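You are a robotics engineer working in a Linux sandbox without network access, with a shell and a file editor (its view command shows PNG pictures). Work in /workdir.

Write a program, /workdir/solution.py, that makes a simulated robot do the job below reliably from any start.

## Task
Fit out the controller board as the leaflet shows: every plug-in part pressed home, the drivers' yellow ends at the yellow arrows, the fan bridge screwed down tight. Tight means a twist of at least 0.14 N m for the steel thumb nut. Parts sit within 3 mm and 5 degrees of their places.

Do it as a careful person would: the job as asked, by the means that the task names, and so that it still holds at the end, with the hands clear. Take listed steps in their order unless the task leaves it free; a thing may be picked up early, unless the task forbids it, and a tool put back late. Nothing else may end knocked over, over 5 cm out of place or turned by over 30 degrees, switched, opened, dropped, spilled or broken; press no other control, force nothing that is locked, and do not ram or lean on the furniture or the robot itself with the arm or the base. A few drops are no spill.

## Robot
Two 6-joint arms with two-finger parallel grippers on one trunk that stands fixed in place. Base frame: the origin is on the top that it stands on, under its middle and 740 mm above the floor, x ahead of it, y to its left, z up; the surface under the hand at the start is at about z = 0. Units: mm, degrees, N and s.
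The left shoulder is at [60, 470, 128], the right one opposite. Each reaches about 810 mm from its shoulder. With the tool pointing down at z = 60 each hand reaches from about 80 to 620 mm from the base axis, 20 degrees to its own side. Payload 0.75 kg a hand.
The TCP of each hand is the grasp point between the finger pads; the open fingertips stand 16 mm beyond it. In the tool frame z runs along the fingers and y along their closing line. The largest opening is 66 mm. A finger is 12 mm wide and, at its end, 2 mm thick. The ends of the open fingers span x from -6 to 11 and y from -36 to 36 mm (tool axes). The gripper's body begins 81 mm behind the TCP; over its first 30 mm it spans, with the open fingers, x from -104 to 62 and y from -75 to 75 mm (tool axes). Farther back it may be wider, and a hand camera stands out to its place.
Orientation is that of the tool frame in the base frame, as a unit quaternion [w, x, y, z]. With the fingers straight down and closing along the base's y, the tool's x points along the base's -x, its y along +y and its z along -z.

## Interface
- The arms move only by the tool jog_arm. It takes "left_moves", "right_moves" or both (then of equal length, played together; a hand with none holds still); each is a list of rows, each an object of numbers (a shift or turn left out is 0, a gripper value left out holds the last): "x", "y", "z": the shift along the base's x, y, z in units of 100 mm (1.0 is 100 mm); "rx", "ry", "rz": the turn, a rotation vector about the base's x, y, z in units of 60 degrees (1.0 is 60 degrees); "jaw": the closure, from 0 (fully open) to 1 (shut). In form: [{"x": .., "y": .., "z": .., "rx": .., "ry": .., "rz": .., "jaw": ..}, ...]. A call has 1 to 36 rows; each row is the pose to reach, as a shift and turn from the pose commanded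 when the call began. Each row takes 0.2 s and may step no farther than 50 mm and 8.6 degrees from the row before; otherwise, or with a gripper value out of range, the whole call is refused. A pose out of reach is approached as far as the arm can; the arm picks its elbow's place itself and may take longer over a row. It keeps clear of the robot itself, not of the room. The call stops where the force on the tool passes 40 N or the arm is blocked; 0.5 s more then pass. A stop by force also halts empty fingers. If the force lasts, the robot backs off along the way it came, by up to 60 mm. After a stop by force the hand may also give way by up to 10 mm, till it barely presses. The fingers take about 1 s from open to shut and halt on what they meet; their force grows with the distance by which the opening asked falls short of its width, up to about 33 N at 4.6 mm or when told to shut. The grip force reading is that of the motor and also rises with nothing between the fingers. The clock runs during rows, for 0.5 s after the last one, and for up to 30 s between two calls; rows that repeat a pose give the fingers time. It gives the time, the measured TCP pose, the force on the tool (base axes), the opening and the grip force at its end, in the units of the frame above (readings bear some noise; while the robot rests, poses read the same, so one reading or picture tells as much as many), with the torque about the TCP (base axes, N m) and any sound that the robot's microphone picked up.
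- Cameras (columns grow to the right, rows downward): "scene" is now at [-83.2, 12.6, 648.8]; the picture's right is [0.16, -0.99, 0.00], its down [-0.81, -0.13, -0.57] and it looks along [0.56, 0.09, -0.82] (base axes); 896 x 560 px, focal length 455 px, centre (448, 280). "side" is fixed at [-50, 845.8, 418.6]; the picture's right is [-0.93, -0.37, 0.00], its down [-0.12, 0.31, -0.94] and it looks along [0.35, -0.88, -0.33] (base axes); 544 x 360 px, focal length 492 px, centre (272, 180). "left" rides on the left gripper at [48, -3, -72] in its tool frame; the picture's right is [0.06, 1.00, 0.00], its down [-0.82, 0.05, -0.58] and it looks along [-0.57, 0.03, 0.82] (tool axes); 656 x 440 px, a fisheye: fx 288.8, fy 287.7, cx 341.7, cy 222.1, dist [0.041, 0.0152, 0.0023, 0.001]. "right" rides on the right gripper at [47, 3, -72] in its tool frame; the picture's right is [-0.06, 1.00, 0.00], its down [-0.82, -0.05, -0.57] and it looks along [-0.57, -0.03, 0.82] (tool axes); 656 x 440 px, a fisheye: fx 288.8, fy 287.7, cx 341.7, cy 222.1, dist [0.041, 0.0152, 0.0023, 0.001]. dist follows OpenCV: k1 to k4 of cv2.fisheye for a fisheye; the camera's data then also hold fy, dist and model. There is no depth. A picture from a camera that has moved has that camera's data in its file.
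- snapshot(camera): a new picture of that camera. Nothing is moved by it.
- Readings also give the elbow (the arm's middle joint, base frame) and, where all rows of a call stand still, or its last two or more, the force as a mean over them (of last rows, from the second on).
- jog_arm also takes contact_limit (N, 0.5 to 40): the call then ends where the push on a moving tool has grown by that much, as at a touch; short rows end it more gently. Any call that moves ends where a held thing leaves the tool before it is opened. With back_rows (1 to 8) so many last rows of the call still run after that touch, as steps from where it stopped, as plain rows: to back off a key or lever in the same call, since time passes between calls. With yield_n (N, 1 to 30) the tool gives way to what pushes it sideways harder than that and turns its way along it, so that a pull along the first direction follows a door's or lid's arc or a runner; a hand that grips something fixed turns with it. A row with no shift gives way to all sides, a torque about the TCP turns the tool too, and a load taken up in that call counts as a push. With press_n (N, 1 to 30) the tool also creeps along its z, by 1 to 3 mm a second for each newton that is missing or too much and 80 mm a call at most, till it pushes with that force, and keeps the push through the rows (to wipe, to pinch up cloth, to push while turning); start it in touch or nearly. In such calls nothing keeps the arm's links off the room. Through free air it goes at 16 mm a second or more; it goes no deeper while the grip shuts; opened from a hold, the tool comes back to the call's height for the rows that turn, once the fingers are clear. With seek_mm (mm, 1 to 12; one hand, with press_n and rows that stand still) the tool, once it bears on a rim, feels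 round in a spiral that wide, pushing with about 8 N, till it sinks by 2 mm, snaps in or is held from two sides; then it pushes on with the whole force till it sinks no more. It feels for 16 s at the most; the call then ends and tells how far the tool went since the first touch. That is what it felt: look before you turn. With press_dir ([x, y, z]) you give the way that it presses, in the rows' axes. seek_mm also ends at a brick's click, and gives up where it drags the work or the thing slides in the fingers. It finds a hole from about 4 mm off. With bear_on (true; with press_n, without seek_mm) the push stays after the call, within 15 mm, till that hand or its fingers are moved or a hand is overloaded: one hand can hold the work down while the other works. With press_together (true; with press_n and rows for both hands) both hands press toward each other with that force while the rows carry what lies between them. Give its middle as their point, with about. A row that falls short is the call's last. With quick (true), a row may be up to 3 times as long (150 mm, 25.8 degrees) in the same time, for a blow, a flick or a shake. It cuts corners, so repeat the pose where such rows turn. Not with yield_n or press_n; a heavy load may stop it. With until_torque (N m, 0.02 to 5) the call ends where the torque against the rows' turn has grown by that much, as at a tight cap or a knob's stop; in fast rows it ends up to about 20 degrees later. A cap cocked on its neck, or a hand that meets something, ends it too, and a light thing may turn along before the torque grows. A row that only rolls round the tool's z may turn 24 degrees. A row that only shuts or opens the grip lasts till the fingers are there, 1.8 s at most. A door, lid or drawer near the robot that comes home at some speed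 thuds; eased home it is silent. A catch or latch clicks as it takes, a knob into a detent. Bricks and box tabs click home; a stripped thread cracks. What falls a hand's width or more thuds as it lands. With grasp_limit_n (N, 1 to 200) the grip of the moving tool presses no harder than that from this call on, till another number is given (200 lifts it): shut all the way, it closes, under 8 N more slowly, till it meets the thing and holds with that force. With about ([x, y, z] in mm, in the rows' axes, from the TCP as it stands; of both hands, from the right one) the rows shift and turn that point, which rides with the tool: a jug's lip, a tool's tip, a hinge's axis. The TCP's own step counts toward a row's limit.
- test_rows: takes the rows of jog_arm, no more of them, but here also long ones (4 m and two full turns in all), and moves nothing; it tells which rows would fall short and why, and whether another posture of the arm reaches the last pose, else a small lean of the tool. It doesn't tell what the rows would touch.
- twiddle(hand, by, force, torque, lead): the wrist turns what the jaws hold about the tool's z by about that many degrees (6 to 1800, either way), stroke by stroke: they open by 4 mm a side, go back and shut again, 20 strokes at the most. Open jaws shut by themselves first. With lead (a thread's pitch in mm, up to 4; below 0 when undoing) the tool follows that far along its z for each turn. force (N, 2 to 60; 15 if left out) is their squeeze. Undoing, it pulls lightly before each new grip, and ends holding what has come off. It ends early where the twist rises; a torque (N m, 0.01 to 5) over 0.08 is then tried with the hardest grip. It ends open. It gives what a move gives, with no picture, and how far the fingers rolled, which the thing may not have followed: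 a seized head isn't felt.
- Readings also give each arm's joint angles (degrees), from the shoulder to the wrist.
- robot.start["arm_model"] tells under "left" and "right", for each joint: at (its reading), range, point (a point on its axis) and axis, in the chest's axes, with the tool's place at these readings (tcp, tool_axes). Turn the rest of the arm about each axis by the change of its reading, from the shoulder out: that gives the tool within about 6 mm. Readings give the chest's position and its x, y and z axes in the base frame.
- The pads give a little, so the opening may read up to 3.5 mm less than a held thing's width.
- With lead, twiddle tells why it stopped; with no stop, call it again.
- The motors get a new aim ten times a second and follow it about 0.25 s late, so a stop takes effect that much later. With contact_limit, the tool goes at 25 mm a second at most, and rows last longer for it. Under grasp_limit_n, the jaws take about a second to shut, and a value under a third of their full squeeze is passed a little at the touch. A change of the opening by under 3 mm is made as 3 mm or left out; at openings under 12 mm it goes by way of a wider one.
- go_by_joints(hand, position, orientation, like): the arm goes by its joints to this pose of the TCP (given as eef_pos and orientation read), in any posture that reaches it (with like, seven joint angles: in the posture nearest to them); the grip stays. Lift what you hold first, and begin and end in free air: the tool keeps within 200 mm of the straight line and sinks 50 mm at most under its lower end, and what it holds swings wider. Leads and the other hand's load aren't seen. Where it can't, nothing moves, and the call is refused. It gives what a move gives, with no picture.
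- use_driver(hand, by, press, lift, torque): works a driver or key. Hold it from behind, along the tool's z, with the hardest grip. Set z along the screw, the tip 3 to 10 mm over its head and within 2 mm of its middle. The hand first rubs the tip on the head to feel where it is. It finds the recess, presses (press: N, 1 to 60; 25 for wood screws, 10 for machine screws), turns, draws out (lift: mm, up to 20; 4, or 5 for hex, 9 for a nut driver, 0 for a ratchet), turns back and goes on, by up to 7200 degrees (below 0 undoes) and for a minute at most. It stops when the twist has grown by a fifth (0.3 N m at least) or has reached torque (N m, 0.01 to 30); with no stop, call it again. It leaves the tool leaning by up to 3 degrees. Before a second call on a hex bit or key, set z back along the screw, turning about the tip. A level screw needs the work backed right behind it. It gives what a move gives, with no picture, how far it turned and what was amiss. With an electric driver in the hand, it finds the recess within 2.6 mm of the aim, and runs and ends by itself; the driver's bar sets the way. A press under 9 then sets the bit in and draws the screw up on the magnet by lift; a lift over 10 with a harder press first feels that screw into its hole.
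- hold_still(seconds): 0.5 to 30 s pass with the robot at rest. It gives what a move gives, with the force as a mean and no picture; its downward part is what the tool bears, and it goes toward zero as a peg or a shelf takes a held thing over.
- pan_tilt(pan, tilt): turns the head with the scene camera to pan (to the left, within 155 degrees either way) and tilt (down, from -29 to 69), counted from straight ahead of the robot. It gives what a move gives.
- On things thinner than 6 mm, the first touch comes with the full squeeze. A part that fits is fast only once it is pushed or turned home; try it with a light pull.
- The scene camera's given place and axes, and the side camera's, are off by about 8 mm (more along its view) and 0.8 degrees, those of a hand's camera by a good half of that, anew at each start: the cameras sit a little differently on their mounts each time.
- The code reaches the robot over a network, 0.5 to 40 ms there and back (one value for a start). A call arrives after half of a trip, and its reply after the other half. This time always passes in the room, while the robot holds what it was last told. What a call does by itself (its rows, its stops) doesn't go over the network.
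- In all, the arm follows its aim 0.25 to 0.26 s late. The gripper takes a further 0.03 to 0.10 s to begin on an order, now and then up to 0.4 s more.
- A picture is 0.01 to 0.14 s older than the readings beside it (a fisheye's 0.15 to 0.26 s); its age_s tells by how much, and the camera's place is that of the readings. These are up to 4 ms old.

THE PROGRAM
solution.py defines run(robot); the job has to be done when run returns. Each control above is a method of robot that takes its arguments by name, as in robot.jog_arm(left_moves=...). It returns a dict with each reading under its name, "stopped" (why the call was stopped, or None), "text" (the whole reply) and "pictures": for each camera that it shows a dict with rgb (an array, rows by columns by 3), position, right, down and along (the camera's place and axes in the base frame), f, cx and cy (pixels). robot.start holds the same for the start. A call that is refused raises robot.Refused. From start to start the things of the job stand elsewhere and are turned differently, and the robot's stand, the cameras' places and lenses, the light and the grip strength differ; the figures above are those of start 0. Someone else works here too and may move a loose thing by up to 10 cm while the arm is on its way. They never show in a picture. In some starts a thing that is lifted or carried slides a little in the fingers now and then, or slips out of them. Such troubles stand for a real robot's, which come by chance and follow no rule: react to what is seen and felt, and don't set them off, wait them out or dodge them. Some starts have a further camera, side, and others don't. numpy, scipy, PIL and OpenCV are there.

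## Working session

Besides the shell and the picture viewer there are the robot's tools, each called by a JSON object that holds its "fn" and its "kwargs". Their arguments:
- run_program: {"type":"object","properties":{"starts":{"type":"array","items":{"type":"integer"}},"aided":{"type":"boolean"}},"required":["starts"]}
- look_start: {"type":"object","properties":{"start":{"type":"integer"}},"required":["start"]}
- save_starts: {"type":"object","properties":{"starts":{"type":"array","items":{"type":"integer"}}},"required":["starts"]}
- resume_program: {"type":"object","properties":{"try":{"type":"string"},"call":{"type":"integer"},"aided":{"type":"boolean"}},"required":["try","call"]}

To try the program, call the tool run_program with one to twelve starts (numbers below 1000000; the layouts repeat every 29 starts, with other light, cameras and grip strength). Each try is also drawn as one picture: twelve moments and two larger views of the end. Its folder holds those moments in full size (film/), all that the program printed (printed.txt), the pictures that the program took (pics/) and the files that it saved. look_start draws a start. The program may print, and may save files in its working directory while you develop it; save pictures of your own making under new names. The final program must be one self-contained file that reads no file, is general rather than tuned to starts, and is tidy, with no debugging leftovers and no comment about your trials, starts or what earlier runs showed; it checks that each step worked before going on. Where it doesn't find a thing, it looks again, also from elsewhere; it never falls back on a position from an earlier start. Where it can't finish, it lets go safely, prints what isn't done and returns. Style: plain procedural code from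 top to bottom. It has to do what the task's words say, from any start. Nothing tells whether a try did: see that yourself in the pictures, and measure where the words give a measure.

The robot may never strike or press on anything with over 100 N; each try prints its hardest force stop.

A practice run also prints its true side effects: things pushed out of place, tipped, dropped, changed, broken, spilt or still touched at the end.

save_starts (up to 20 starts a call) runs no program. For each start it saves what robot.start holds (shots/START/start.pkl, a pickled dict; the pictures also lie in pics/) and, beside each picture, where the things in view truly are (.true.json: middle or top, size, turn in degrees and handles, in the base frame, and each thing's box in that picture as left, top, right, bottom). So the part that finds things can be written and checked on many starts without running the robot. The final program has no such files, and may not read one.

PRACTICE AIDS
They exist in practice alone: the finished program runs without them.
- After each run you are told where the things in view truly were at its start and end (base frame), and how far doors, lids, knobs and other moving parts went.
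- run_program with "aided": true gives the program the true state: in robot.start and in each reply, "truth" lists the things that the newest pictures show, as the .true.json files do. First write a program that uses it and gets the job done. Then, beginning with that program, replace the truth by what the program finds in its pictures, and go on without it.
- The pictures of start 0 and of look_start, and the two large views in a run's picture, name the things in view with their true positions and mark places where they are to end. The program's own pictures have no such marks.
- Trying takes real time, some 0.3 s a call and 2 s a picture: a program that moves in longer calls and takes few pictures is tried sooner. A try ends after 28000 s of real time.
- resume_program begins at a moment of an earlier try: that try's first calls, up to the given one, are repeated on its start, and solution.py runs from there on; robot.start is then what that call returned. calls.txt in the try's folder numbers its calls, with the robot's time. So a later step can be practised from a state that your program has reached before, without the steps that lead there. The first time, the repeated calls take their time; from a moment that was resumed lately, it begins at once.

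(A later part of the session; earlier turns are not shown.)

```bash
cd /workdir; cat src/i_room.py src/j_travel.py src/k_survey.py src/l_plan.py
```

```text
# ---------------------------------------------------------------- the room that a hand needs and has

MAP_CORNER, MAP_SIZE = np.array([-150, -450]), (900, 1200)
MARGINS = (0.6, 1.5, 3, 12)
BODY = planes_of([box((-104, 66), (-76, 76), (-200, -81), "finger"), box((-50, 50), (-50, 50), (-300, -200), "finger")])


def skin(solids, spacing):
    """Points on the sides of solids, in rings that lie closer where a solid is narrow."""
    points = []
    for solid in solids:
        share, length = 0, norm(solid.upper[0] - solid.lower[0])
        while share < 1:
            ring = solid.lower + share * (solid.upper - solid.lower)
            step = spacing * np.clip(norm(ring[2] - ring[0]) / 25, 0.45, 1.2)
            for a, b in zip(ring, np.roll(ring, -1, 0)):
                points += list(np.linspace(a, b, int(norm(b - a) / step) + 1, endpoint=False))
            share += step / length
    return np.array(points)


FINGER_SKIN = skin(finger_solids(1), 4.5)
BODY_SKIN = np.array([(x, y, z) for x in np.linspace(-104, 66, 10) for y in np.linspace(-76, 76, 9)
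                      for z in np.linspace(-81, -200, 6) if z == -81 or abs(y) == 76 or x in (-104, 66)]
                     + [(x, y, z) for x in (-45, 45) for y in (-45, 45) for z in (-230, -260, -295)])


def finger_points(gaps, reach=100):
    """Points on both fingers, up to reach behind the tips, in the tool's frame for each opening."""
    points = FINGER_SKIN[FINGER_SKIN[:, 2] > TIP[2] - reach] + np.multiply.outer(np.asarray(gaps) / 2, Y)[..., None, :]
    return np.concatenate([points, points * [1, -1, 1]], -2)


def carry_each(poses, points):
    return points @ np.swapaxes(poses[..., :3, :3], -1, -2) + poses[..., None, :3, 3]


def relief(things):
    """Maps of how high things stand, one mm a cell, widened by each of the margins."""
    heights = np.zeros(MAP_SIZE, np.float32)
    for thing in things:
        for solid, planes in zip(thing.shape.firm, thing.shape.bulk.planes):
            corners = carry(thing.pose, np.r_[solid.lower, solid.upper])[:, :2] - MAP_CORNER
            low = np.clip(np.floor(corners.min(0)), 0, MAP_SIZE).astype(int)
            high = np.clip(np.ceil(corners.max(0)) + 1, 0, MAP_SIZE).astype(int)
            normals = planes[:, :3] @ thing.pose[:3, :3].T
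            rises = np.where(np.abs(normals[:, 2]) < 1e-4, 1e-4, normals[:, 2])
            cells = np.moveaxis(np.mgrid[low[0]:high[0], low[1]:high[1]], 0, 2) + MAP_CORNER
            levels = (planes[:, 3] + normals @ thing.pose[:3, 3] - cells @ normals[:, :2].T) / rises
            top, bottom = levels[..., rises > 0].min(2), levels[..., rises < 0].max(2)
            window = heights[low[0]:high[0], low[1]:high[1]]
            np.maximum(window, np.where(top >= bottom, top, 0), out=window)
    discs = [(np.hypot(*np.mgrid[-int(m) - 1:int(m) + 2, -int(m) - 1:int(m) + 2]) <= m + 0.45).astype(np.uint8) for m in MARGINS]
    return [cv2.dilate(heights, disc) for disc in discs]


def headroom(heights, points):
    """How far the lowest of each set of points lies over a map of heights."""
    cells = np.clip(np.rint(points[..., :2] - MAP_CORNER).astype(np.int32), 0, np.array(MAP_SIZE) - 1)
    return (points[..., 2] - heights[cells[..., 0], cells[..., 1]]).min(-1)


def side_room(maps, points):
    """The widest margin that each set of points keeps from things; below zero by as much as it sinks into them."""
    room = np.minimum(headroom(maps[0], points) - 0.7, 0)
    for margin, heights in zip(MARGINS[:3], maps):
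        room = np.where(headroom(heights, points) >= 0.7, margin, room)
    return room


def hand_headroom(maps, tools, gap, carried=np.zeros((0, 3))):
    """How far a hand, and points that it carries, stay over things and a wide margin round them."""
    return headroom(maps[-1], carry_each(tools, np.r_[finger_points(gap)[::5], BODY_SKIN, carried]))


def hands_apart(tool, gap, tools, gaps, reach=45):
    """How far the fingers of hands at some poses stay from those of another hand, up to reach behind their tips."""
    relative = inverse(tool) @ tools
    rooms = []
    for points, width in ((carry_each(relative, finger_points(gaps, reach)), gap),
                          (carry_each(inverse(relative), finger_points(gap, reach)), np.reshape(gaps, (-1, 1)))):
        points[..., 1] = np.abs(points[..., 1]) - width / 2
        rooms.append(clearance(FINGERS[1].bulk, points.reshape(-1, 3)).reshape(len(tools), -1).min(1))
    return np.minimum(*rooms)


def bodies_apart(tool, tools):
    """How far hands at some poses stay from the body of another hand, and it from theirs."""
    points = np.r_[BODY_SKIN, finger_points(30)[::9]]
    return np.minimum(*(clearance(BODY, carry_each(relative, points).reshape(-1, 3)).reshape(len(tools), -1).min(1)
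                        for relative in (inverse(tool) @ tools, inverse(tools) @ tool)))


# ---------------------------------------------------------------- ways to grip a part

# The blocks by which each kind of part may be pinched, as ranges of x, y and z.
GRIP_BLOCKS = {"driver": [((-4.5, 9.4), (-6.35, 6.35), (4.05, 17)), ((-10.2, 10.2), (-7.6, 7.6), (0, 4.05))],
               "red fuse": [((-2.4, 2.4), (-9.5, 9.5), (0, 12.2))], "blue fuse": [((-2.4, 2.4), (-9.5, 9.5), (0, 12.2))],
               "relay": [((-7.6, 7.6), (-11.5, 11.5), (0, 24.8))], "memory stick": [((-4, 4), (-8.3, 8.3), (0, 32.2))],
               "nut": [((-9.8, 9.8), (-9.8, 9.8), (4, 13.1))], "bridge": [((-19.6, 19.6), (-19.6, 19.6), (6, 21))],
               **{name: [((-5.9, 5.9), (-width / 2, width / 2), (0, 13.9))] for name, width in PLUG_WIDTHS.items()}}
PAD = np.array([(x, 0, TIP[2] - depth) for depth in (0, 1.4, 2.8, 4.2, 5.6) for x in TIP[0] + np.linspace(-4.5, 4.5, 10)])


def select(record, index):
    return Record(**{name: column[index] for name, column in vars(record).items()})


@functools.cache
def grips_of(kind):
    """Tool poses in a part's frame at which the fingertips can pinch it, with its width there and how well it is held."""
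    tools, widths, holds = [], [], []
    for ranges in np.array(GRIP_BLOCKS[kind], float):
        for closing in (0, 1):
            across, face = 1 - closing, ranges.copy()
            if kind == "nut":
                face[across] = -2.6, 2.6
            spots = np.tile(face.mean(1), (49, 1))
            spots[:, [across, 2]] = np.reshape(np.meshgrid(*np.linspace(face[[across, 2], 0] + 0.8, face[[across, 2], 1] - 0.8, 7).T), (2, -1)).T
            for angle in range(0, 360, 15):
                for side in (1, -1):
                    approach = turn_about(np.eye(3)[closing], angle) @ -Z
                    turn = frame(approach, np.cross(side * np.eye(3)[closing], approach))
                    pads = spots[:, None] + (PAD - TIP) @ turn.T
                    inside = np.clip(np.minimum(pads - face[:, 0], face[:, 1] - pads)[..., [across, 2]].min(2) + 0.5, 0, 1)
                    tips = inside.reshape(49, 5, 10)[:, 0] * inside.reshape(49, 5, 10)[:, 2]
                    lever = np.abs(tips @ (PAD[:10, 0] - TIP[0])) / (tips.sum(1) + 1e-6)
                    for index in np.nonzero(tips.sum(1) > 3)[0]:
                        tools.append(pose(turn, spots[index] - turn @ TIP))
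                        widths.append(np.ptp(ranges[closing]))
                        holds.append(np.sqrt(inside[index].mean()) - 0.08 * lever[index])
    grips = Record(tools=np.array(tools), widths=np.array(widths), holds=np.array(holds))
    points = finger_points(grips.widths, 22)[:, ::2] * [1.15, 1, 1] - [0.5, 0, 0]
    clear = np.min([clearance(SHAPES[kind].bulk, carry_each(grips.tools, points + back * Z).reshape(-1, 3)).reshape(len(points), -1).min(1)
                    for back in (1, -5, -11)], 0)
    grips = select(grips, clear > -0.2)
    if kind == "nut":
        turns = np.array([pose(turn_about(Z, angle)) for angle in (0, 30, 60)])
        grips = Record(tools=(turns[:, None] @ grips.tools).reshape(-1, 4, 4), widths=np.tile(grips.widths, 3), holds=np.tile(grips.holds, 3))
    return grips


def turning_grips():
    """Grips with a nut's axis on the tool's axis, so that the wrist can turn it."""
    heights = np.tile([5.0, 6.5, 8.0], 24)
    tools = [pose(turn_about(Z, 15 * (k // 3)) @ frame(-Z, X), (0, 0, height + TIP[2])) for k, height in enumerate(heights)]
    return Record(tools=np.array(tools), widths=np.full(72, 19.6), holds=1.3 - heights / 14)


# ---------------------------------------------------------------- getting from place to place

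UPRIGHT_WRIST = np.array([0, 0, 0, 0, 60, 0])


def obstacle(solids, place):
    return Record(kind="obstacle", pose=place, shape=Record(firm=solids, bulk=planes_of(solids)))


def surroundings(job, board):
    """What the hands keep away from without looking: the robot itself and all that lies beside the board's work place."""
    robot = [cylinder(0, 0, 52, (0, 16), "black"), cylinder(0, 0, 36, (0, 900), "black")]
    for arm in job.arms.values():
        robot += [cylinder(*arm.shoulder[:2], 104, (0, 25), "black"), cylinder(*arm.shoulder[:2], 80, (0, 200), "black")]
    beside = [box((-200, 140), (-600, -290), (0, 42), "paper"), box((-200, 222), (365, 600), (0, 130), "paper")]
    return [obstacle(robot, np.eye(4)), obstacle(beside, board), obstacle(leaflet_solids(), board @ shift(192, 450, 0))]


def room_maps(job, *without):
    things = [thing for thing in job.things if not any(thing is other for other in without)]
    return relief([*job.surroundings, *things] + [job.board] * (job.board is not None))


def carried_points(arm):
    return carry(arm.held.in_hand, arm.held.shape.edges.points[::6]) if arm.held else np.zeros((0, 3))


def way_is_clear(job, arm, maps, stops):
    """Whether the hand passes over all things and by the other hand, going by its joints from stop to stop."""
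    path = np.concatenate([np.linspace(a, b, int(np.abs((b - a) / [2, 2, 2, 4, 4, 8]).max()) + 2) for a, b in zip(stops, stops[1:])])
    tools = np.array([model_camera(arm, joints)[0] for joints in path]) @ arm.grip
    other = other_arm(job, arm)
    rooms = np.minimum(hand_headroom(maps, tools, arm.gap, carried_points(arm)), bodies_apart(tool_at(other), tools) - 10)
    near = norm(tools[:, :3, 3] - tool_at(other)[:3, 3], axis=1) < 160
    if near.any():
        rooms[near] = np.minimum(rooms[near], hands_apart(tool_at(other), other.gap, tools[near], np.full(near.sum(), arm.gap), 100) - 14)
    leaving = norm(tools[:, :3, 3] - tools[0, :3, 3], axis=1) < 25
    return (rooms > np.where(leaving, min(rooms[0] - 2, 3), 3)).all()


def route(job, arm, maps, goal):
    """Stops on a clear way to these joints, or None. The shoulder lifts the arm as far as is needed."""
    for rises in sorted(itertools.product((0, 5, 10, 18, 30), repeat=2), key=sum):
        stops = [joints - rise * np.eye(6)[1] for joints, rise in zip((arm.joints, goal), rises) if rise] + [goal]
        if way_is_clear(job, arm, maps, [arm.joints, *stops]):
            return stops


def travel(job, arm, maps, goal):
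    """Takes an arm to these joints by a clear way, sending the other one home if it is in the way."""
    stops, other = route(job, arm, maps, goal), other_arm(job, arm)
    if stops is None and not other.held and np.abs(other.joints - other.home).max() > 5:
        go_home(job, other, maps)
        stops = route(job, arm, maps, goal)
    return stops is not None and follow(job, arm, stops)


def follow(job, arm, stops):
    try:
        return all(swing(job, arm, joints, rest=joints is stops[-1]) for joints in stops)
    except job.robot.Refused:
        return False


def go_home(job, arm, maps):
    stops = route(job, arm, maps, arm.home)
    return stops is not None and follow(job, arm, stops)


def viewing_poses(arm, target, reach, headings, slopes, raised=15):
    """The tool poses at which the camera sees target from this far, raised degrees above the picture's middle.

    It looks toward each heading (degrees about z), each slope (degrees) away from straight down."""
    turns = np.array([turn_about(Z, heading) @ turn_about(Y, -slope) @ frame(-Z, Y) for heading in headings for slope in slopes])
    return np.array([pose(turn @ turn_about(X, -raised), target - reach * turn[:, 2]) for turn in turns]) @ arm.grip


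def look_at(job, arm, maps, target, reach, heading, slope=20, leeway=40):
    """A view of target from about this side, or None if the hand cannot get there."""
    turns, leans = np.linspace(-leeway, leeway, 2 * (leeway // 20) + 1), np.array([0, -8, 8, -16, 16, 26])
    tools = viewing_poses(arm, target, reach, heading + turns, slope + leans)
    joints = joints_to(arm, tools, UPRIGHT_WRIST)
    costs = np.add.outer(np.abs(turns), 1.5 * np.abs(leans)).ravel()
    costs[(joint_room(arm, joints) < 3) | (hand_headroom(maps, tools, arm.gap, carried_points(arm)) < 8)] = np.inf
    for index in np.argsort(costs)[:3]:
        if costs[index] < np.inf and travel(job, arm, maps, joints[index]):
            return look(job, arm)


# ---------------------------------------------------------------- surveying the work place

# Where each hand looks in the survey, from the board's middle, and toward which heading.
SURVEY = {"left": [(0, 0, 0), (140, 170, 50), (20, 190, 100), (-130, 130, 60), (-30, 120, -130), (-150, -20, -170),
                   (-40, -120, -100), (110, -70, -50), (150, 60, 10), (10, 20, -90)],
          "right": [(0, -150, 90), (-140, -170, 160), (-30, -130, 170), (130, -180, 50), (120, -210, -10), (-100, -200, -60),
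                    (10, -190, 10)]}


def glance(job):
    """The board's place as the head's camera shows it. The arms are lifted aside first."""
    for arm in job.arms.values():
        follow(job, arm, [arm.home])
    take_reply(job, job.robot.pan_tilt(pan=22, tilt=58))
    take_reply(job, job.robot.hold_still(seconds=0.5))
    picture = job.robot.snapshot(camera="scene")["pictures"]["scene"]
    return place_of_board([make_view(picture, read_camera(picture))])


def survey(job, arm, place, turn):
    """Views of the mat from high above, each turned by so many degrees from its usual heading."""
    maps = relief([*job.surroundings, obstacle([box((-300, 230), (-320, 400), (0, 70), "mat")], place),
                   obstacle(leaflet_solids(), place @ shift(185, 0, 0))])
    views = [look_at(job, arm, maps, carry(place, (x, y, 0)), 230, heading + turn) for x, y, heading in SURVEY[arm.hand]]
    go_home(job, arm, maps)
    return [view for view in views if view and view.marks_met[0] > 0.6 * view.marks_met[1]]


def first_survey(job):
    """Calibrates both arms and finds the board. Returns the views."""
    place, views = glance(job), []
    job.surroundings = surroundings(job, place)
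    for arm in job.arms.values():
        own = survey(job, arm, place, 0)
        find_fingers(arm, own[-5:])
        views += own
        job.board = best_fit([make_thing("board", place_of_board(views))], views, [], ON_THE_MAT)
    job.surroundings = surroundings(job, job.board.pose)
    return views


def take_stock(job, views):
    """Makes the list of things anew: the fitted parts, and the fixtures and loose parts that the views show."""
    job.things = job.fitted + find_fixtures(job, views)
    wanted = [kind for kind, _ in job.tasks]
    for thing in job.fitted:
        wanted.remove(thing.kind)
    job.things += find_parts(job, views, wanted)
    log(job, "stock", [(thing.kind, round(getattr(thing, "trust", 0), 2), check(job, thing)) for thing in job.things if thing.kind in PART_SOLIDS])  # dev


# ---------------------------------------------------------------- planning how a part gets to its place

HALF_TURN = pose(turn_about(Z, 180))
STANDOFF = 50


def opening_for(widths, spare):
    return np.maximum(widths + spare, 12.5)


def slants(tools):
    return np.degrees(np.arccos(np.clip(-tools[..., 2, 2], -1, 1)))


def reach_room(arm, tools):
    """The least room of the joints at these poses, a little back from them and a little over them."""
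    stations = np.array([tools, tools @ shift(0, 0, -STANDOFF), shift(0, 0, 30) @ tools])
    return joint_room(arm, joints_to(arm, stations, UPRIGHT_WRIST)).min(0)


def usable_grips(arm, maps, places, grips, steepest):
    """The grips that a hand can take or leave among the things, with how far it may open there and what each is worth."""
    tools = places @ grips.tools
    grips = Record(**{**vars(grips), "at": tools, "room": reach_room(arm, tools)})
    grips = select(grips, (slants(tools) < steepest) & (grips.room > 2))
    grips = select(grips, headroom(maps[2], carry_each(grips.at, BODY_SKIN)) > 4)
    rooms = []
    for spare in (0, 3.4, 6, 9):
        points = finger_points(opening_for(grips.widths, spare) if spare else grips.widths)
        rooms.append(np.minimum(side_room(maps, carry_each(grips.at, points)),
                                side_room(maps, carry_each(grips.at @ shift(0, 0, -9), points[:, ::3]))))
    rooms = np.minimum.accumulate(rooms)[1:]
    margins = np.minimum(rooms, np.array([[1.4], [2.7], [4.2]])) + np.array([[0], [0.01], [0.02]])
    grips.margins = margins.max(0)
    grips.openings = opening_for(grips.widths, np.array([3.4, 6, 9])[margins.argmax(0)])
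    grips.worths = grips.holds + 0.3 * np.sqrt(np.abs(grips.margins) / 3) * np.where(grips.margins > 0, 1, -2) \
        - 0.003 * slants(grips.at) - 0.3 * np.maximum(0, 1 - grips.room / 12)
    return select(grips, np.argsort(-grips.worths)[:np.sum(grips.margins > -1)])


def fitting_grips(job, maps, kind, goal):
    """The grips with which the left hand can bring a part home, each with the pose that the part then has."""
    grips = turning_grips() if kind == "nut" else grips_of(kind)
    grips = select(grips, (slants(grips.tools) < 31) & (grips.holds > 0.55))
    goals = [goal, goal @ HALF_TURN] if kind in ("red fuse", "blue fuse", "relay", "bridge") else [goal]
    if kind == "nut":
        goals = [goal @ pose(turn_about(Z, angle)) for angle in (0, 120, 240)]
    grips = Record(**{name: np.concatenate([column] * len(goals)) for name, column in vars(grips).items()},
                   goals=np.repeat(goals, len(grips.tools), 0))
    grips = usable_grips(job.arms["left"], maps, grips.goals, grips, 32)
    tips = carry_each(grips.tools, TIP[None])[:, 0]
    across = np.abs(grips.tools[:, 1 if kind in ("driver", "bridge") else 0, 1]) < 0.5
    grips.worths += - 0.012 * slants(grips.tools) - 0.1 * np.maximum(0, 3 - tips[:, 2])
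    if kind == "nut":
        grips.worths += 0.003 * np.minimum(grips.room, 60)
    else:
        grips.worths -= 0.2 * across + 0.03 * norm(tips[:, :2] - (kind == "driver") * np.array([2, 0]), axis=1)
    return select(grips, np.argsort(-grips.worths)[:np.sum(grips.margins > 0)])


def direct_plan(job, maps, thing, finals):
    """The best grip with which the left hand takes a part as it lies and brings it home, or None."""
    finals = Record(**vars(finals), index=np.arange(len(finals.worths)))
    picks = usable_grips(job.arms["left"], maps, thing.pose, finals, 55)
    if len(picks.worths):
        totals = picks.worths + finals.worths[picks.index]
        best = totals.argmax()
        return Record(worth=totals[best], arm=job.arms["left"], pick=select(picks, best), aside=False)


@functools.cache
def meeting_poses():
    turns = Rotation.random(2500, np.random.default_rng(5)).as_matrix()
    places = [(x, y, z) for x, y in ((190, 10), (250, -10)) for z in (65, 100, 140)]
    return np.array([pose(turn, place) for place in places for turn in turns])


def meeting_places(job, maps, giver, taker):
    """The best poses of a part at which the right hand, with one grip, can pass it to the left one, with another."""
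    if bodies_apart(giver, taker[None])[0] < 20:
        return []
    places, costs = meeting_poses(), meeting_poses()[:, 2, 3] * 0.002
    for arm, grip in ((job.arms["right"], giver), (job.arms["left"], taker)):
        tools = places @ grip
        keep = (tools[:, 2, 2] < 0.3) & (tools[:, 1, 2] * np.sign(arm.shoulder[1]) < 0.3)
        places, costs, tools = places[keep], costs[keep], tools[keep]
        room = reach_room(arm, tools)
        costs = costs + 0.03 * np.maximum(0, 22 - room) + 0.3 * (tools @ arm.mount)[:, 2, 2]
        places, costs = places[room > 6], costs[room > 6]
    places = places[np.argsort(costs)[:60]]
    clear = np.min([hand_headroom(maps, places @ grip @ shift(0, 0, back), 30) for grip in (giver, taker) for back in (0, -STANDOFF)], 0)
    return places[clear > 15][:4]


def takers_for(giver, width, finals):
    """The final grips that leave room for the fingers of another grip, each worth less the nearer it comes to them."""
    finals = select(finals, finals.tools[:, :3, 2] @ giver[:3, 2] < 0.3)
    if len(finals.worths):
        apart = np.minimum(*(hands_apart(giver, width, finals.tools, gaps) for gaps in (finals.widths, opening_for(finals.widths, 6))))
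        finals.worths = finals.worths - 0.2 * np.maximum(0, 3.5 - apart)
        finals = select(finals, np.argsort(-finals.worths + 9 * (apart < 0.8))[:np.sum(apart >= 0.8)])
    return finals


def distinct(grips, count):
    return select(grips, np.sort(np.unique(grips.tools.round(1), axis=0, return_index=True)[1])[:count])


def handover_plan(job, maps, thing, finals):
    """The best grip for the right hand to take a part with, so that the left one can take it over; or None."""
    picks = usable_grips(job.arms["right"], maps, thing.pose, grips_of(thing.kind), 50)
    finals, pairs = distinct(finals, 160), []
    for index in range(min(len(picks.worths), 500)):
        pick, leading = select(picks, index), max((pair[0] for pair in pairs), default=-9)
        takers = takers_for(pick.tools, pick.widths, select(finals, pick.worths + finals.worths > leading - 0.03))
        if len(takers.worths):
            pairs.append((pick.worths + takers.worths[0], pick, takers.tools[0]))
    for worth, pick, taker in sorted(pairs, key=lambda pair: -pair[0])[:12]:
        if len(meeting_places(job, maps, pick.tools, taker)):
            return Record(worth=worth - 0.35, arm=job.arms["right"], pick=pick, aside=False)


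def moving_plan(job, maps, thing):
    """The best grip of either hand for carrying a part to a free spot, or None."""
    plans = []
    for arm in job.arms.values():
        picks = usable_grips(arm, maps, thing.pose, grips_of(thing.kind), 55)
        if len(picks.worths):
            plans.append(Record(worth=picks.worths[0], arm=arm, pick=select(picks, 0), aside=True))
    return max(plans, key=lambda plan: plan.worth, default=None)


def resting_places(job, arm, maps):
    """Poses in which the part in a hand can be laid on a free spot that both hands reach, the best first."""
    held, spots = arm.held, np.array([(x, y, 0) for x in range(100, 380, 12) for y in range(-80, 130, 12)], float)
    taken = (maps[0] > 0.5).astype(np.uint8)
    room = cv2.distanceTransform(1 - taken, cv2.DIST_L2, 5)[tuple((spots[:, :2] - MAP_CORNER).astype(int).T)]
    far = np.max([norm(spots - one.shoulder * [1, 1, 0], axis=1) for one in job.arms.values()], 0)
    costs = 0.04 * np.maximum(0, 42 - room) + 0.012 * np.maximum(0, far - 510) + 0.02 * np.maximum(0, 150 - norm(spots, axis=1))
    order = np.argsort(costs + 9 * (room < held.shape.radius + 4))[:12]
    flats = FLAT_TURNS if held.kind in ("driver", "nut") else FLAT_TURNS[4:5] if held.kind == "bridge" else FLAT_TURNS[:4]
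    turns = np.array([turn_about(Z, yaw) @ flat for flat in flats for yaw in range(0, 360, 30)])
    lifts = -lowest_points(held.kind, turns, np.zeros((len(turns), 3)))
    places = np.array([pose(turn, spot + lift * Z - turn @ held.shape.middle) for spot in spots[order] for turn, lift in zip(turns, lifts)])
    tools = places @ inverse(held.in_hand)
    sunk = np.maximum(0, 0.5 - carry_each(tools, finger_points(held.width + 8, 50))[..., 2].min(1))
    costs = np.repeat(costs[order], len(turns)) + 0.004 * slants(tools) + 0.3 * sunk + 0.02 * np.maximum(0, 20 - reach_room(arm, tools)) \
        + 0.1 * np.tile(lifts, len(order)) / held.shape.radius - 0.6 * (places[:, 2, 2] > 0.9)
    places[:, 2, 3] += sunk
    tools[:, 2, 3] += sunk
    fit = (reach_room(arm, tools) > 2) & (sunk < 5) & (headroom(maps[2], carry_each(tools, BODY_SKIN)) > 6)
    fit &= headroom(maps[2], carry_each(tools, finger_points(held.width + 10)[::3])) > -0.5
    return places[fit][np.argsort(costs[fit])[:5]]
```

```bash
cd /workdir; cat src/m_act.py src/n_fit.py src/o_run.py
```

```text
# ---------------------------------------------------------------- looking closely, taking up and laying down

def known_but(job, thing=None):
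    return [job.board] + [other for other in job.things if other is not thing]


def forget(job, thing):
    job.things = [other for other in job.things if other is not thing]


def close_views(job, point, turns=(-100, 0, 100), reach=135, slope=22, arm=None):
    """Views of a point from several sides, by the nearer hand."""
    arm, maps, views = arm or job.arms["left" if point[1] > 45 else "right"], room_maps(job), []
    outward = np.degrees(np.arctan2(point[1] - arm.shoulder[1], point[0] - arm.shoulder[0]))
    for turn in turns:
        for further in (0, 40, 95):
            view = look_at(job, arm, maps, point, reach + further, outward + turn, slope)
            if view:
                views.append(view)
                break
    return views


def inspect(job, thing):
    """Measures a thing's pose in close views. Returns it, or None if it is not there."""
    centre, known = centre_of(thing), known_but(job, thing)
    views = close_views(job, centre, reach=190 if thing.kind == "bridge" else 135)
    forget(job, thing)
    if len(views) < 2:
        return None
    if thing.kind == "bridge":
        found = best_fit([make_thing("bridge", thing.pose), find_bridge(views, known)], views, known, FREE)
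        found.trust = found.met - 0.3
    else:
        patches = [make_patch(view, centre, known) for view in views]
        found = judged(thing.kind, [thing.pose, *likely_poses(thing.kind, patches, centre)], views, known, patches)
    log(job, "inspect", thing.kind, "trust %.2f met %.2f" % (found.trust, found.met), check(job, found), shots=(views, found, known))  # dev
    if found.trust < 0.05:
        return None
    job.things.append(found)
    return found


def in_tool_axes(tool, diagonal):
    axes = np.kron(np.eye(2), tool[:3, :3])
    return axes @ np.diag(diagonal) @ axes.T


def sight_held(job, arm):
    """Measures how the part in a hand lies between its fingers. Returns whether it is there."""
    held = arm.held
    if not held.width - 4 < arm.gap < held.width + 1.5 or arm.gap < 1:
        log(job, "gap wrong", arm.gap, held.width)  # dev
        return False
    view, known = look(job, arm), known_but(job) + fingers_at(tool_at(other_arm(job, arm)), other_arm(job, arm).gap)
    guess, anchor = view.tool @ held.in_hand, view.tool @ held.gripped
    prior = in_tool_axes(view.tool, np.array([2, 0.3, 1.5, 0.02, 0.25, 0.02]) ** -2)
    if held.kind == "bridge":
        found = make_thing("bridge", guess)
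        found.met = refine(found, [view], known, (10, 7, 5, 3, 2, 1.5, 1.2), prior, anchor)
    else:
        patches = [make_patch(view, carry(guess, held.shape.middle), known)]
        guesses = [guess, *nearby_poses(held.kind, patches, guess, in_tool_axes(view.tool, [1, 0, 1, 0, 1, 0]))]
        found = judged(held.kind, guesses, [view], known, patches, prior=prior, anchor=anchor)
    held.in_hand = inverse(view.tool) @ found.pose
    log(job, "held", arm.hand, "met %.2f gap %.1f" % (found.met, arm.gap), "moved", deg(step_between(held.gripped, held.in_hand)), "fix", deg(arm.fix.step), shots=([view], found, known))  # dev
    return found.met > 0.2


def hover(job, arm, maps, tool, way):
    """Travels to a pose that lies off tool along way, as near as is clear of things."""
    for back in (STANDOFF * 0.6, STANDOFF, STANDOFF * 1.5, STANDOFF * 2):
        start = shift(*(back * way)) @ tool
        joints = joints_to(arm, start, UPRIGHT_WRIST)
        if joint_room(arm, joints) > 0 and hand_headroom(maps, start, arm.gap, carried_points(arm)) > 6 and travel(job, arm, maps, joints):
            return True
    log(job, "no way to hover", arm.hand)  # dev
    return False


def withdraw(job, arm, way):
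    """Moves the tool straight along way till it is clear of things."""
    tool, maps = tool_at(arm), room_maps(job)
    ends = [shift(*(back * way)) @ tool for back in (30, 45, 60, 80)]
    ends = [end for end in ends if joint_room(arm, joints_to(arm, end, arm.joints)) > -12]
    clear = [end for end in ends if hand_headroom(maps, end, arm.gap, carried_points(arm)) > 5]
    if ends:
        glide(job, arm, (clear + ends[-1:])[0], 8, holds=0)


def reach_for(job, arm, thing, grip, known, spread):
    """Closes in on a thing from a little way off, following it in the hand's pictures, and grips it. Returns whether it holds."""
    prior, anchor = np.diag(np.repeat(spread, 3) ** -2.0), thing.pose
    for back in (11, 0):
        view = look(job, arm)
        thing.met = refine(thing, [view], known, prior=prior, anchor=anchor)
        log(job, "reach", arm.hand, back, "met %.2f" % thing.met, deg(step_between(anchor, thing.pose)), "fix", deg(arm.fix.step), shots=([view], thing, known))  # dev
        if thing.met < 0.2:
            return False
        tool = thing.pose @ grip.tools @ shift(0, 0, -back)
        if back:
            glide(job, arm, tool, 8, jaw=1 - grip.openings / FULL_GAP)
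            settle(job, arm, tool, 0.6, 2)
        elif not glide(job, arm, tool, 3, contact_limit=8)["stopped"]:
            settle(job, arm, tool, 0.6, 2)
    log(job, "at grip", tool[:3, :3].T @ tip_miss(arm, tool), "gap", arm.gap, "F", job.reply[arm.hand + "_contact_force"])  # dev
    if norm(tip_miss(arm, tool)) > 3:
        return False
    set_jaws(job, arm, 0)
    gripped = inverse(tool_at(arm)) @ thing.pose
    gripped[:3, :3] = grip.tools[:3, :3].T
    gripped[1, 3] = inverse(grip.tools)[1, 3]
    log(job, "shut", arm.gap, "of", grip.widths)  # dev
    if not grip.widths - 4 < arm.gap < grip.widths + 1.5 or arm.gap < 1:
        set_jaws(job, arm, grip.openings)
        return False
    arm.held = Record(kind=thing.kind, shape=thing.shape, width=grip.widths, in_hand=gripped, gripped=gripped)
    return True


def take_up(job, arm, thing, grip):
    """Lifts a thing with this grip. Returns whether the hand has it."""
    tool = thing.pose @ grip.tools
    if not hover(job, arm, room_maps(job), tool, -tool[:3, 2]):
        return False
    if not reach_for(job, arm, thing, grip, known_but(job, thing), (0.6, 0.015)):
        leave(job, arm)
        return False
    forget(job, thing)
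    withdraw(job, arm, Z)
    return True


def leave(job, arm):
    """Draws the empty hand back and opens it."""
    arm.held = None
    withdraw(job, arm, -tool_at(arm)[:3, 2])
    set_jaws(job, arm, FULL_GAP)


def let_go(job, arm, spare=8):
    """Opens the hand. What it held is noted where it is left."""
    thing = make_thing(arm.held.kind, tool_at(arm) @ arm.held.in_hand)
    set_jaws(job, arm, opening_for(arm.held.width, spare))
    job.things.append(thing)
    leave(job, arm)
    return thing


def lay_down(job, arm):
    """Lays what a hand holds on a free spot of the mat."""
    maps = room_maps(job)
    for place in resting_places(job, arm, maps):
        if hover(job, arm, maps, place @ inverse(arm.held.in_hand), Z):
            tool = place @ inverse(arm.held.in_hand)
            glide(job, arm, shift(0, 0, 6) @ tool, 8)
            glide(job, arm, tool, 2, contact_limit=5)
            log(job, "lay down", place[:3, 3], "up", place[2, :3], "slant %.0f" % slants(tool), tip_miss(arm, tool))  # dev
            return let_go(job, arm)
    log(job, "nowhere to lay down")  # dev


def hand_over(job, finals):
    """Passes the part in the right hand to the left one. Returns whether the left one has it."""
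    left, right, maps = job.arms["left"], job.arms["right"], room_maps(job)
    if np.abs(left.joints - left.home).max() > 5 and tool_at(left)[1, 3] < 250:
        go_home(job, left, maps)
    for _ in range(2):
        giver = inverse(right.held.in_hand)
        takers = takers_for(giver, right.held.width, distinct(finals, 300))
        options = ((select(takers, index), place) for index in range(min(len(takers.worths), 8))
                   for place in meeting_places(job, maps, giver, takers.tools[index]))
        grip = next((grip for grip, place in options if travel(job, right, maps, joints_to(right, place @ giver, UPRIGHT_WRIST))), None)
        if grip is None or not sight_held(job, right):
            return False
        if norm(step_between(giver, inverse(right.held.in_hand)) * np.repeat([1, 10], 3)) < 1.2:
            break
    grip.openings = opening_for(grip.widths, 6)
    part = make_thing(right.held.kind, tool_at(right) @ right.held.in_hand)
    log(job, "meeting", part.pose[:3, 3], "q", right.joints.round(), "slants", slants(tool_at(right)).round(), slants(part.pose @ grip.tools).round(), "worth %.2f hold %.2f" % (grip.worths, grip.holds))  # dev
    set_jaws(job, left, 30)
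    if not travel(job, left, maps, joints_to(left, part.pose @ grip.tools @ shift(0, 0, -STANDOFF), UPRIGHT_WRIST)):
        return False
    if not reach_for(job, left, part, grip, known_but(job) + fingers_at(tool_at(right), right.gap), (1.5, 0.012)):
        leave(job, left)
        return False
    set_jaws(job, right, opening_for(right.held.width, 8))
    right.held = None
    glide(job, right, tool_at(right) @ shift(0, 0, -STANDOFF), 8, holds=0)
    go_home(job, right, maps)
    set_jaws(job, right, FULL_GAP)
    return True


# ---------------------------------------------------------------- putting parts home

JOINT_STIFFNESS = np.array([65, 400, 340, 15, 55, 15])


def push(job, arm, tool, force, rows=8):
    """Takes the tool to a pose, aiming each joint on by what it takes to press straight down with this force there."""
    first, goal = arm.joints, joints_to(arm, tool, arm.joints)
    at, points, axes = chain(arm, goal)
    torques = np.cross(axes, carry(at, TIP) - points) @ (-force * Z) / 1000
    sides = np.sign(torques) * (np.abs(torques) > 0.2)
    aim = goal + arm.leads[:, 0] + sides * arm.leads[:, 1] + np.degrees(torques / JOINT_STIFFNESS)
    start = first + arm.leads[:, 0]
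    return play(job, arm, [chain(arm, start + (aim - start) * min(1, k / rows))[0] for k in range(1, rows + 4)])


def nearest_goal(job, goals):
    """Of equivalent poses for the part in the left hand, the one that the hand reaches best."""
    arm = job.arms["left"]
    tools = np.array(goals) @ inverse(arm.held.in_hand)
    return goals[np.argmax(np.minimum(reach_room(arm, tools), 40) + 3 * side_room(room_maps(job), carry_each(tools, finger_points(arm.held.width + 4))))]


def line_up(job, arm, goal, heights):
    """Brings the held part down to each height over its goal in turn, checking it in the hand's picture."""
    for height in heights:
        if not sight_held(job, arm):
            return False
        tool = shift(0, 0, height) @ goal @ inverse(arm.held.in_hand)
        if distance(tool, tool_at(arm)) > 3:
            glide(job, arm, tool, 8)
        settle(job, arm, tool, 0.35 if height == heights[-1] else 1, 4)
        log(job, "lined", height, tip_miss(arm, tool), "%.1f deg" % angle_between(tool_at(arm), tool))  # dev
    return True


def part_miss(arm, goal):
    return (tool_at(arm) @ arm.held.in_hand)[:3, 3] - goal[:3, 3]


def plug_in(job, goals):
    arm, goal = job.arms["left"], nearest_goal(job, goals)
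    pins = -arm.held.shape.corners[:, 2].min()
    if not hover(job, arm, room_maps(job), goal @ inverse(arm.held.in_hand), Z) or not line_up(job, arm, goal, (pins + 3, pins + 2)):
        return None
    tool = goal @ inverse(arm.held.in_hand)
    checkpoint(job, "lined " + arm.held.kind, goal=goal)  # dev
    glide(job, arm, tool, 1.5, contact_limit=7)
    log(job, "down", part_miss(arm, goal), "F", job.reply["left_contact_force"], sounds(job))  # dev
    if part_miss(arm, goal)[2] > pins - 1.8:
        reply = play(job, arm, [arm.command] * 10, press_n=10, seek_mm=3, press_dir=[0, 0, -1])
        log(job, "seek", part_miss(arm, goal), reply["stopped"], sounds(job))  # dev
    for force in (10, 20, 30):
        push(job, arm, shift(0, 0, -part_miss(arm, goal)[2]) @ tool_at(arm), force)
        log(job, "push", force, part_miss(arm, goal), "F", job.reply["left_contact_force"], "gap", arm.gap, sounds(job))  # dev
    play(job, arm, [resting_command(arm)])
    log(job, "relaxed", part_miss(arm, goal), "F", job.reply["left_contact_force"])  # dev
    sight_held(job, arm)
    log(job, "seen", part_miss(arm, goal))  # dev
    thing = let_go(job, arm, 5)
    thing.pose = goal
    log(job, "left", check(job, thing, True))  # dev
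    return thing


# ---------------------------------------------------------------- the job

def task_list(board):
    """The leaflet's steps in order: each part's kind and the poses that it may end in."""
    tasks = [("driver", [board @ shift(x, y, SOCKET_TOP)]) for x, y in DRIVER_SOCKETS]
    for kind in ("blue fuse", "red fuse", "relay", "memory stick", "green plug", "orange plug", "black plug"):
        goal = board @ shift(*SOCKETS[kind], SOCKET_TOP)
        tasks.append((kind, [goal, goal @ HALF_TURN] if kind in ("blue fuse", "red fuse", "relay") else [goal]))
    bridge = board @ shift(POSTS[0][0], 0, POST_TOP)
    tasks.append(("bridge", [bridge, bridge @ HALF_TURN]))
    return tasks + [("nut", [board @ pose(turn_about(Z, turn), (x, y, POST_TOP + 6)) for turn in range(0, 360, 30)]) for x, y in POSTS]


def loose(job, kind):
    things = [thing for thing in job.things if thing.kind == kind and not any(thing is other for other in job.fitted)]
    return sorted(things, key=lambda thing: -thing.pose[2, 2] - getattr(thing, "trust", 1))


def fetch(job, kind, goals):
    """One step toward having a part of this kind in the left hand, held so that it can be put home."""
    left, right = job.arms["left"], job.arms["right"]
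    if right.held:
        if not hand_over(job, fitting_grips(job, room_maps(job), kind, goals[0])):
            lay_down(job, right) if sight_held(job, right) else leave(job, right)
        return
    things = loose(job, kind)
    if not things:
        job.surveys += 1
        take_stock(job, [view for arm in job.arms.values() for view in survey(job, arm, job.board.pose, 25 * job.surveys % 90 - 40)])
        return
    thing = inspect(job, things[0])
    if thing is None:
        return
    maps = room_maps(job, thing)
    finals = fitting_grips(job, maps, kind, goals[0])
    plan = direct_plan(job, maps, thing, finals)
    if (plan is None or plan.worth < 2) and kind != "bridge":
        plan = max(filter(None, [plan, handover_plan(job, maps, thing, finals)]), key=lambda plan: plan.worth, default=None)
    if plan is None or plan.worth < 1.1:
        plan = moving_plan(job, maps, thing) or plan
    if plan is None:
        log(job, "no plan")  # dev
        return
    log(job, "plan", plan.arm.hand, "aside" * plan.aside, "worth %.2f hold %.2f margin %.1f slant %.0f width %.1f" % (plan.worth, plan.pick.holds, plan.pick.margins, slants(plan.pick.at), plan.pick.widths))  # dev
    if take_up(job, plan.arm, thing, plan.pick):
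        if not sight_held(job, plan.arm):
            leave(job, plan.arm)
        elif plan.aside:
            lay_down(job, plan.arm)


def do_task(job, kind, goals):
    left = job.arms["left"]
    for _ in range(8):
        if not left.held:
            fetch(job, kind, goals)
            continue
        thing = plug_in(job, goals)
        if thing:
            job.fitted.append(thing)
            return True
        lay_down(job, left) if sight_held(job, left) else leave(job, left)
    return False


def begin(robot):
    job = Record(robot=robot, arms={hand: make_arm(robot.start, hand) for hand in ("left", "right")}, reply=robot.start,
                 grid=None, board=None, things=[], fitted=[], surveys=0)
    views = first_survey(job)
    job.tasks = task_list(job.board.pose)
    take_stock(job, views)
    return job
```

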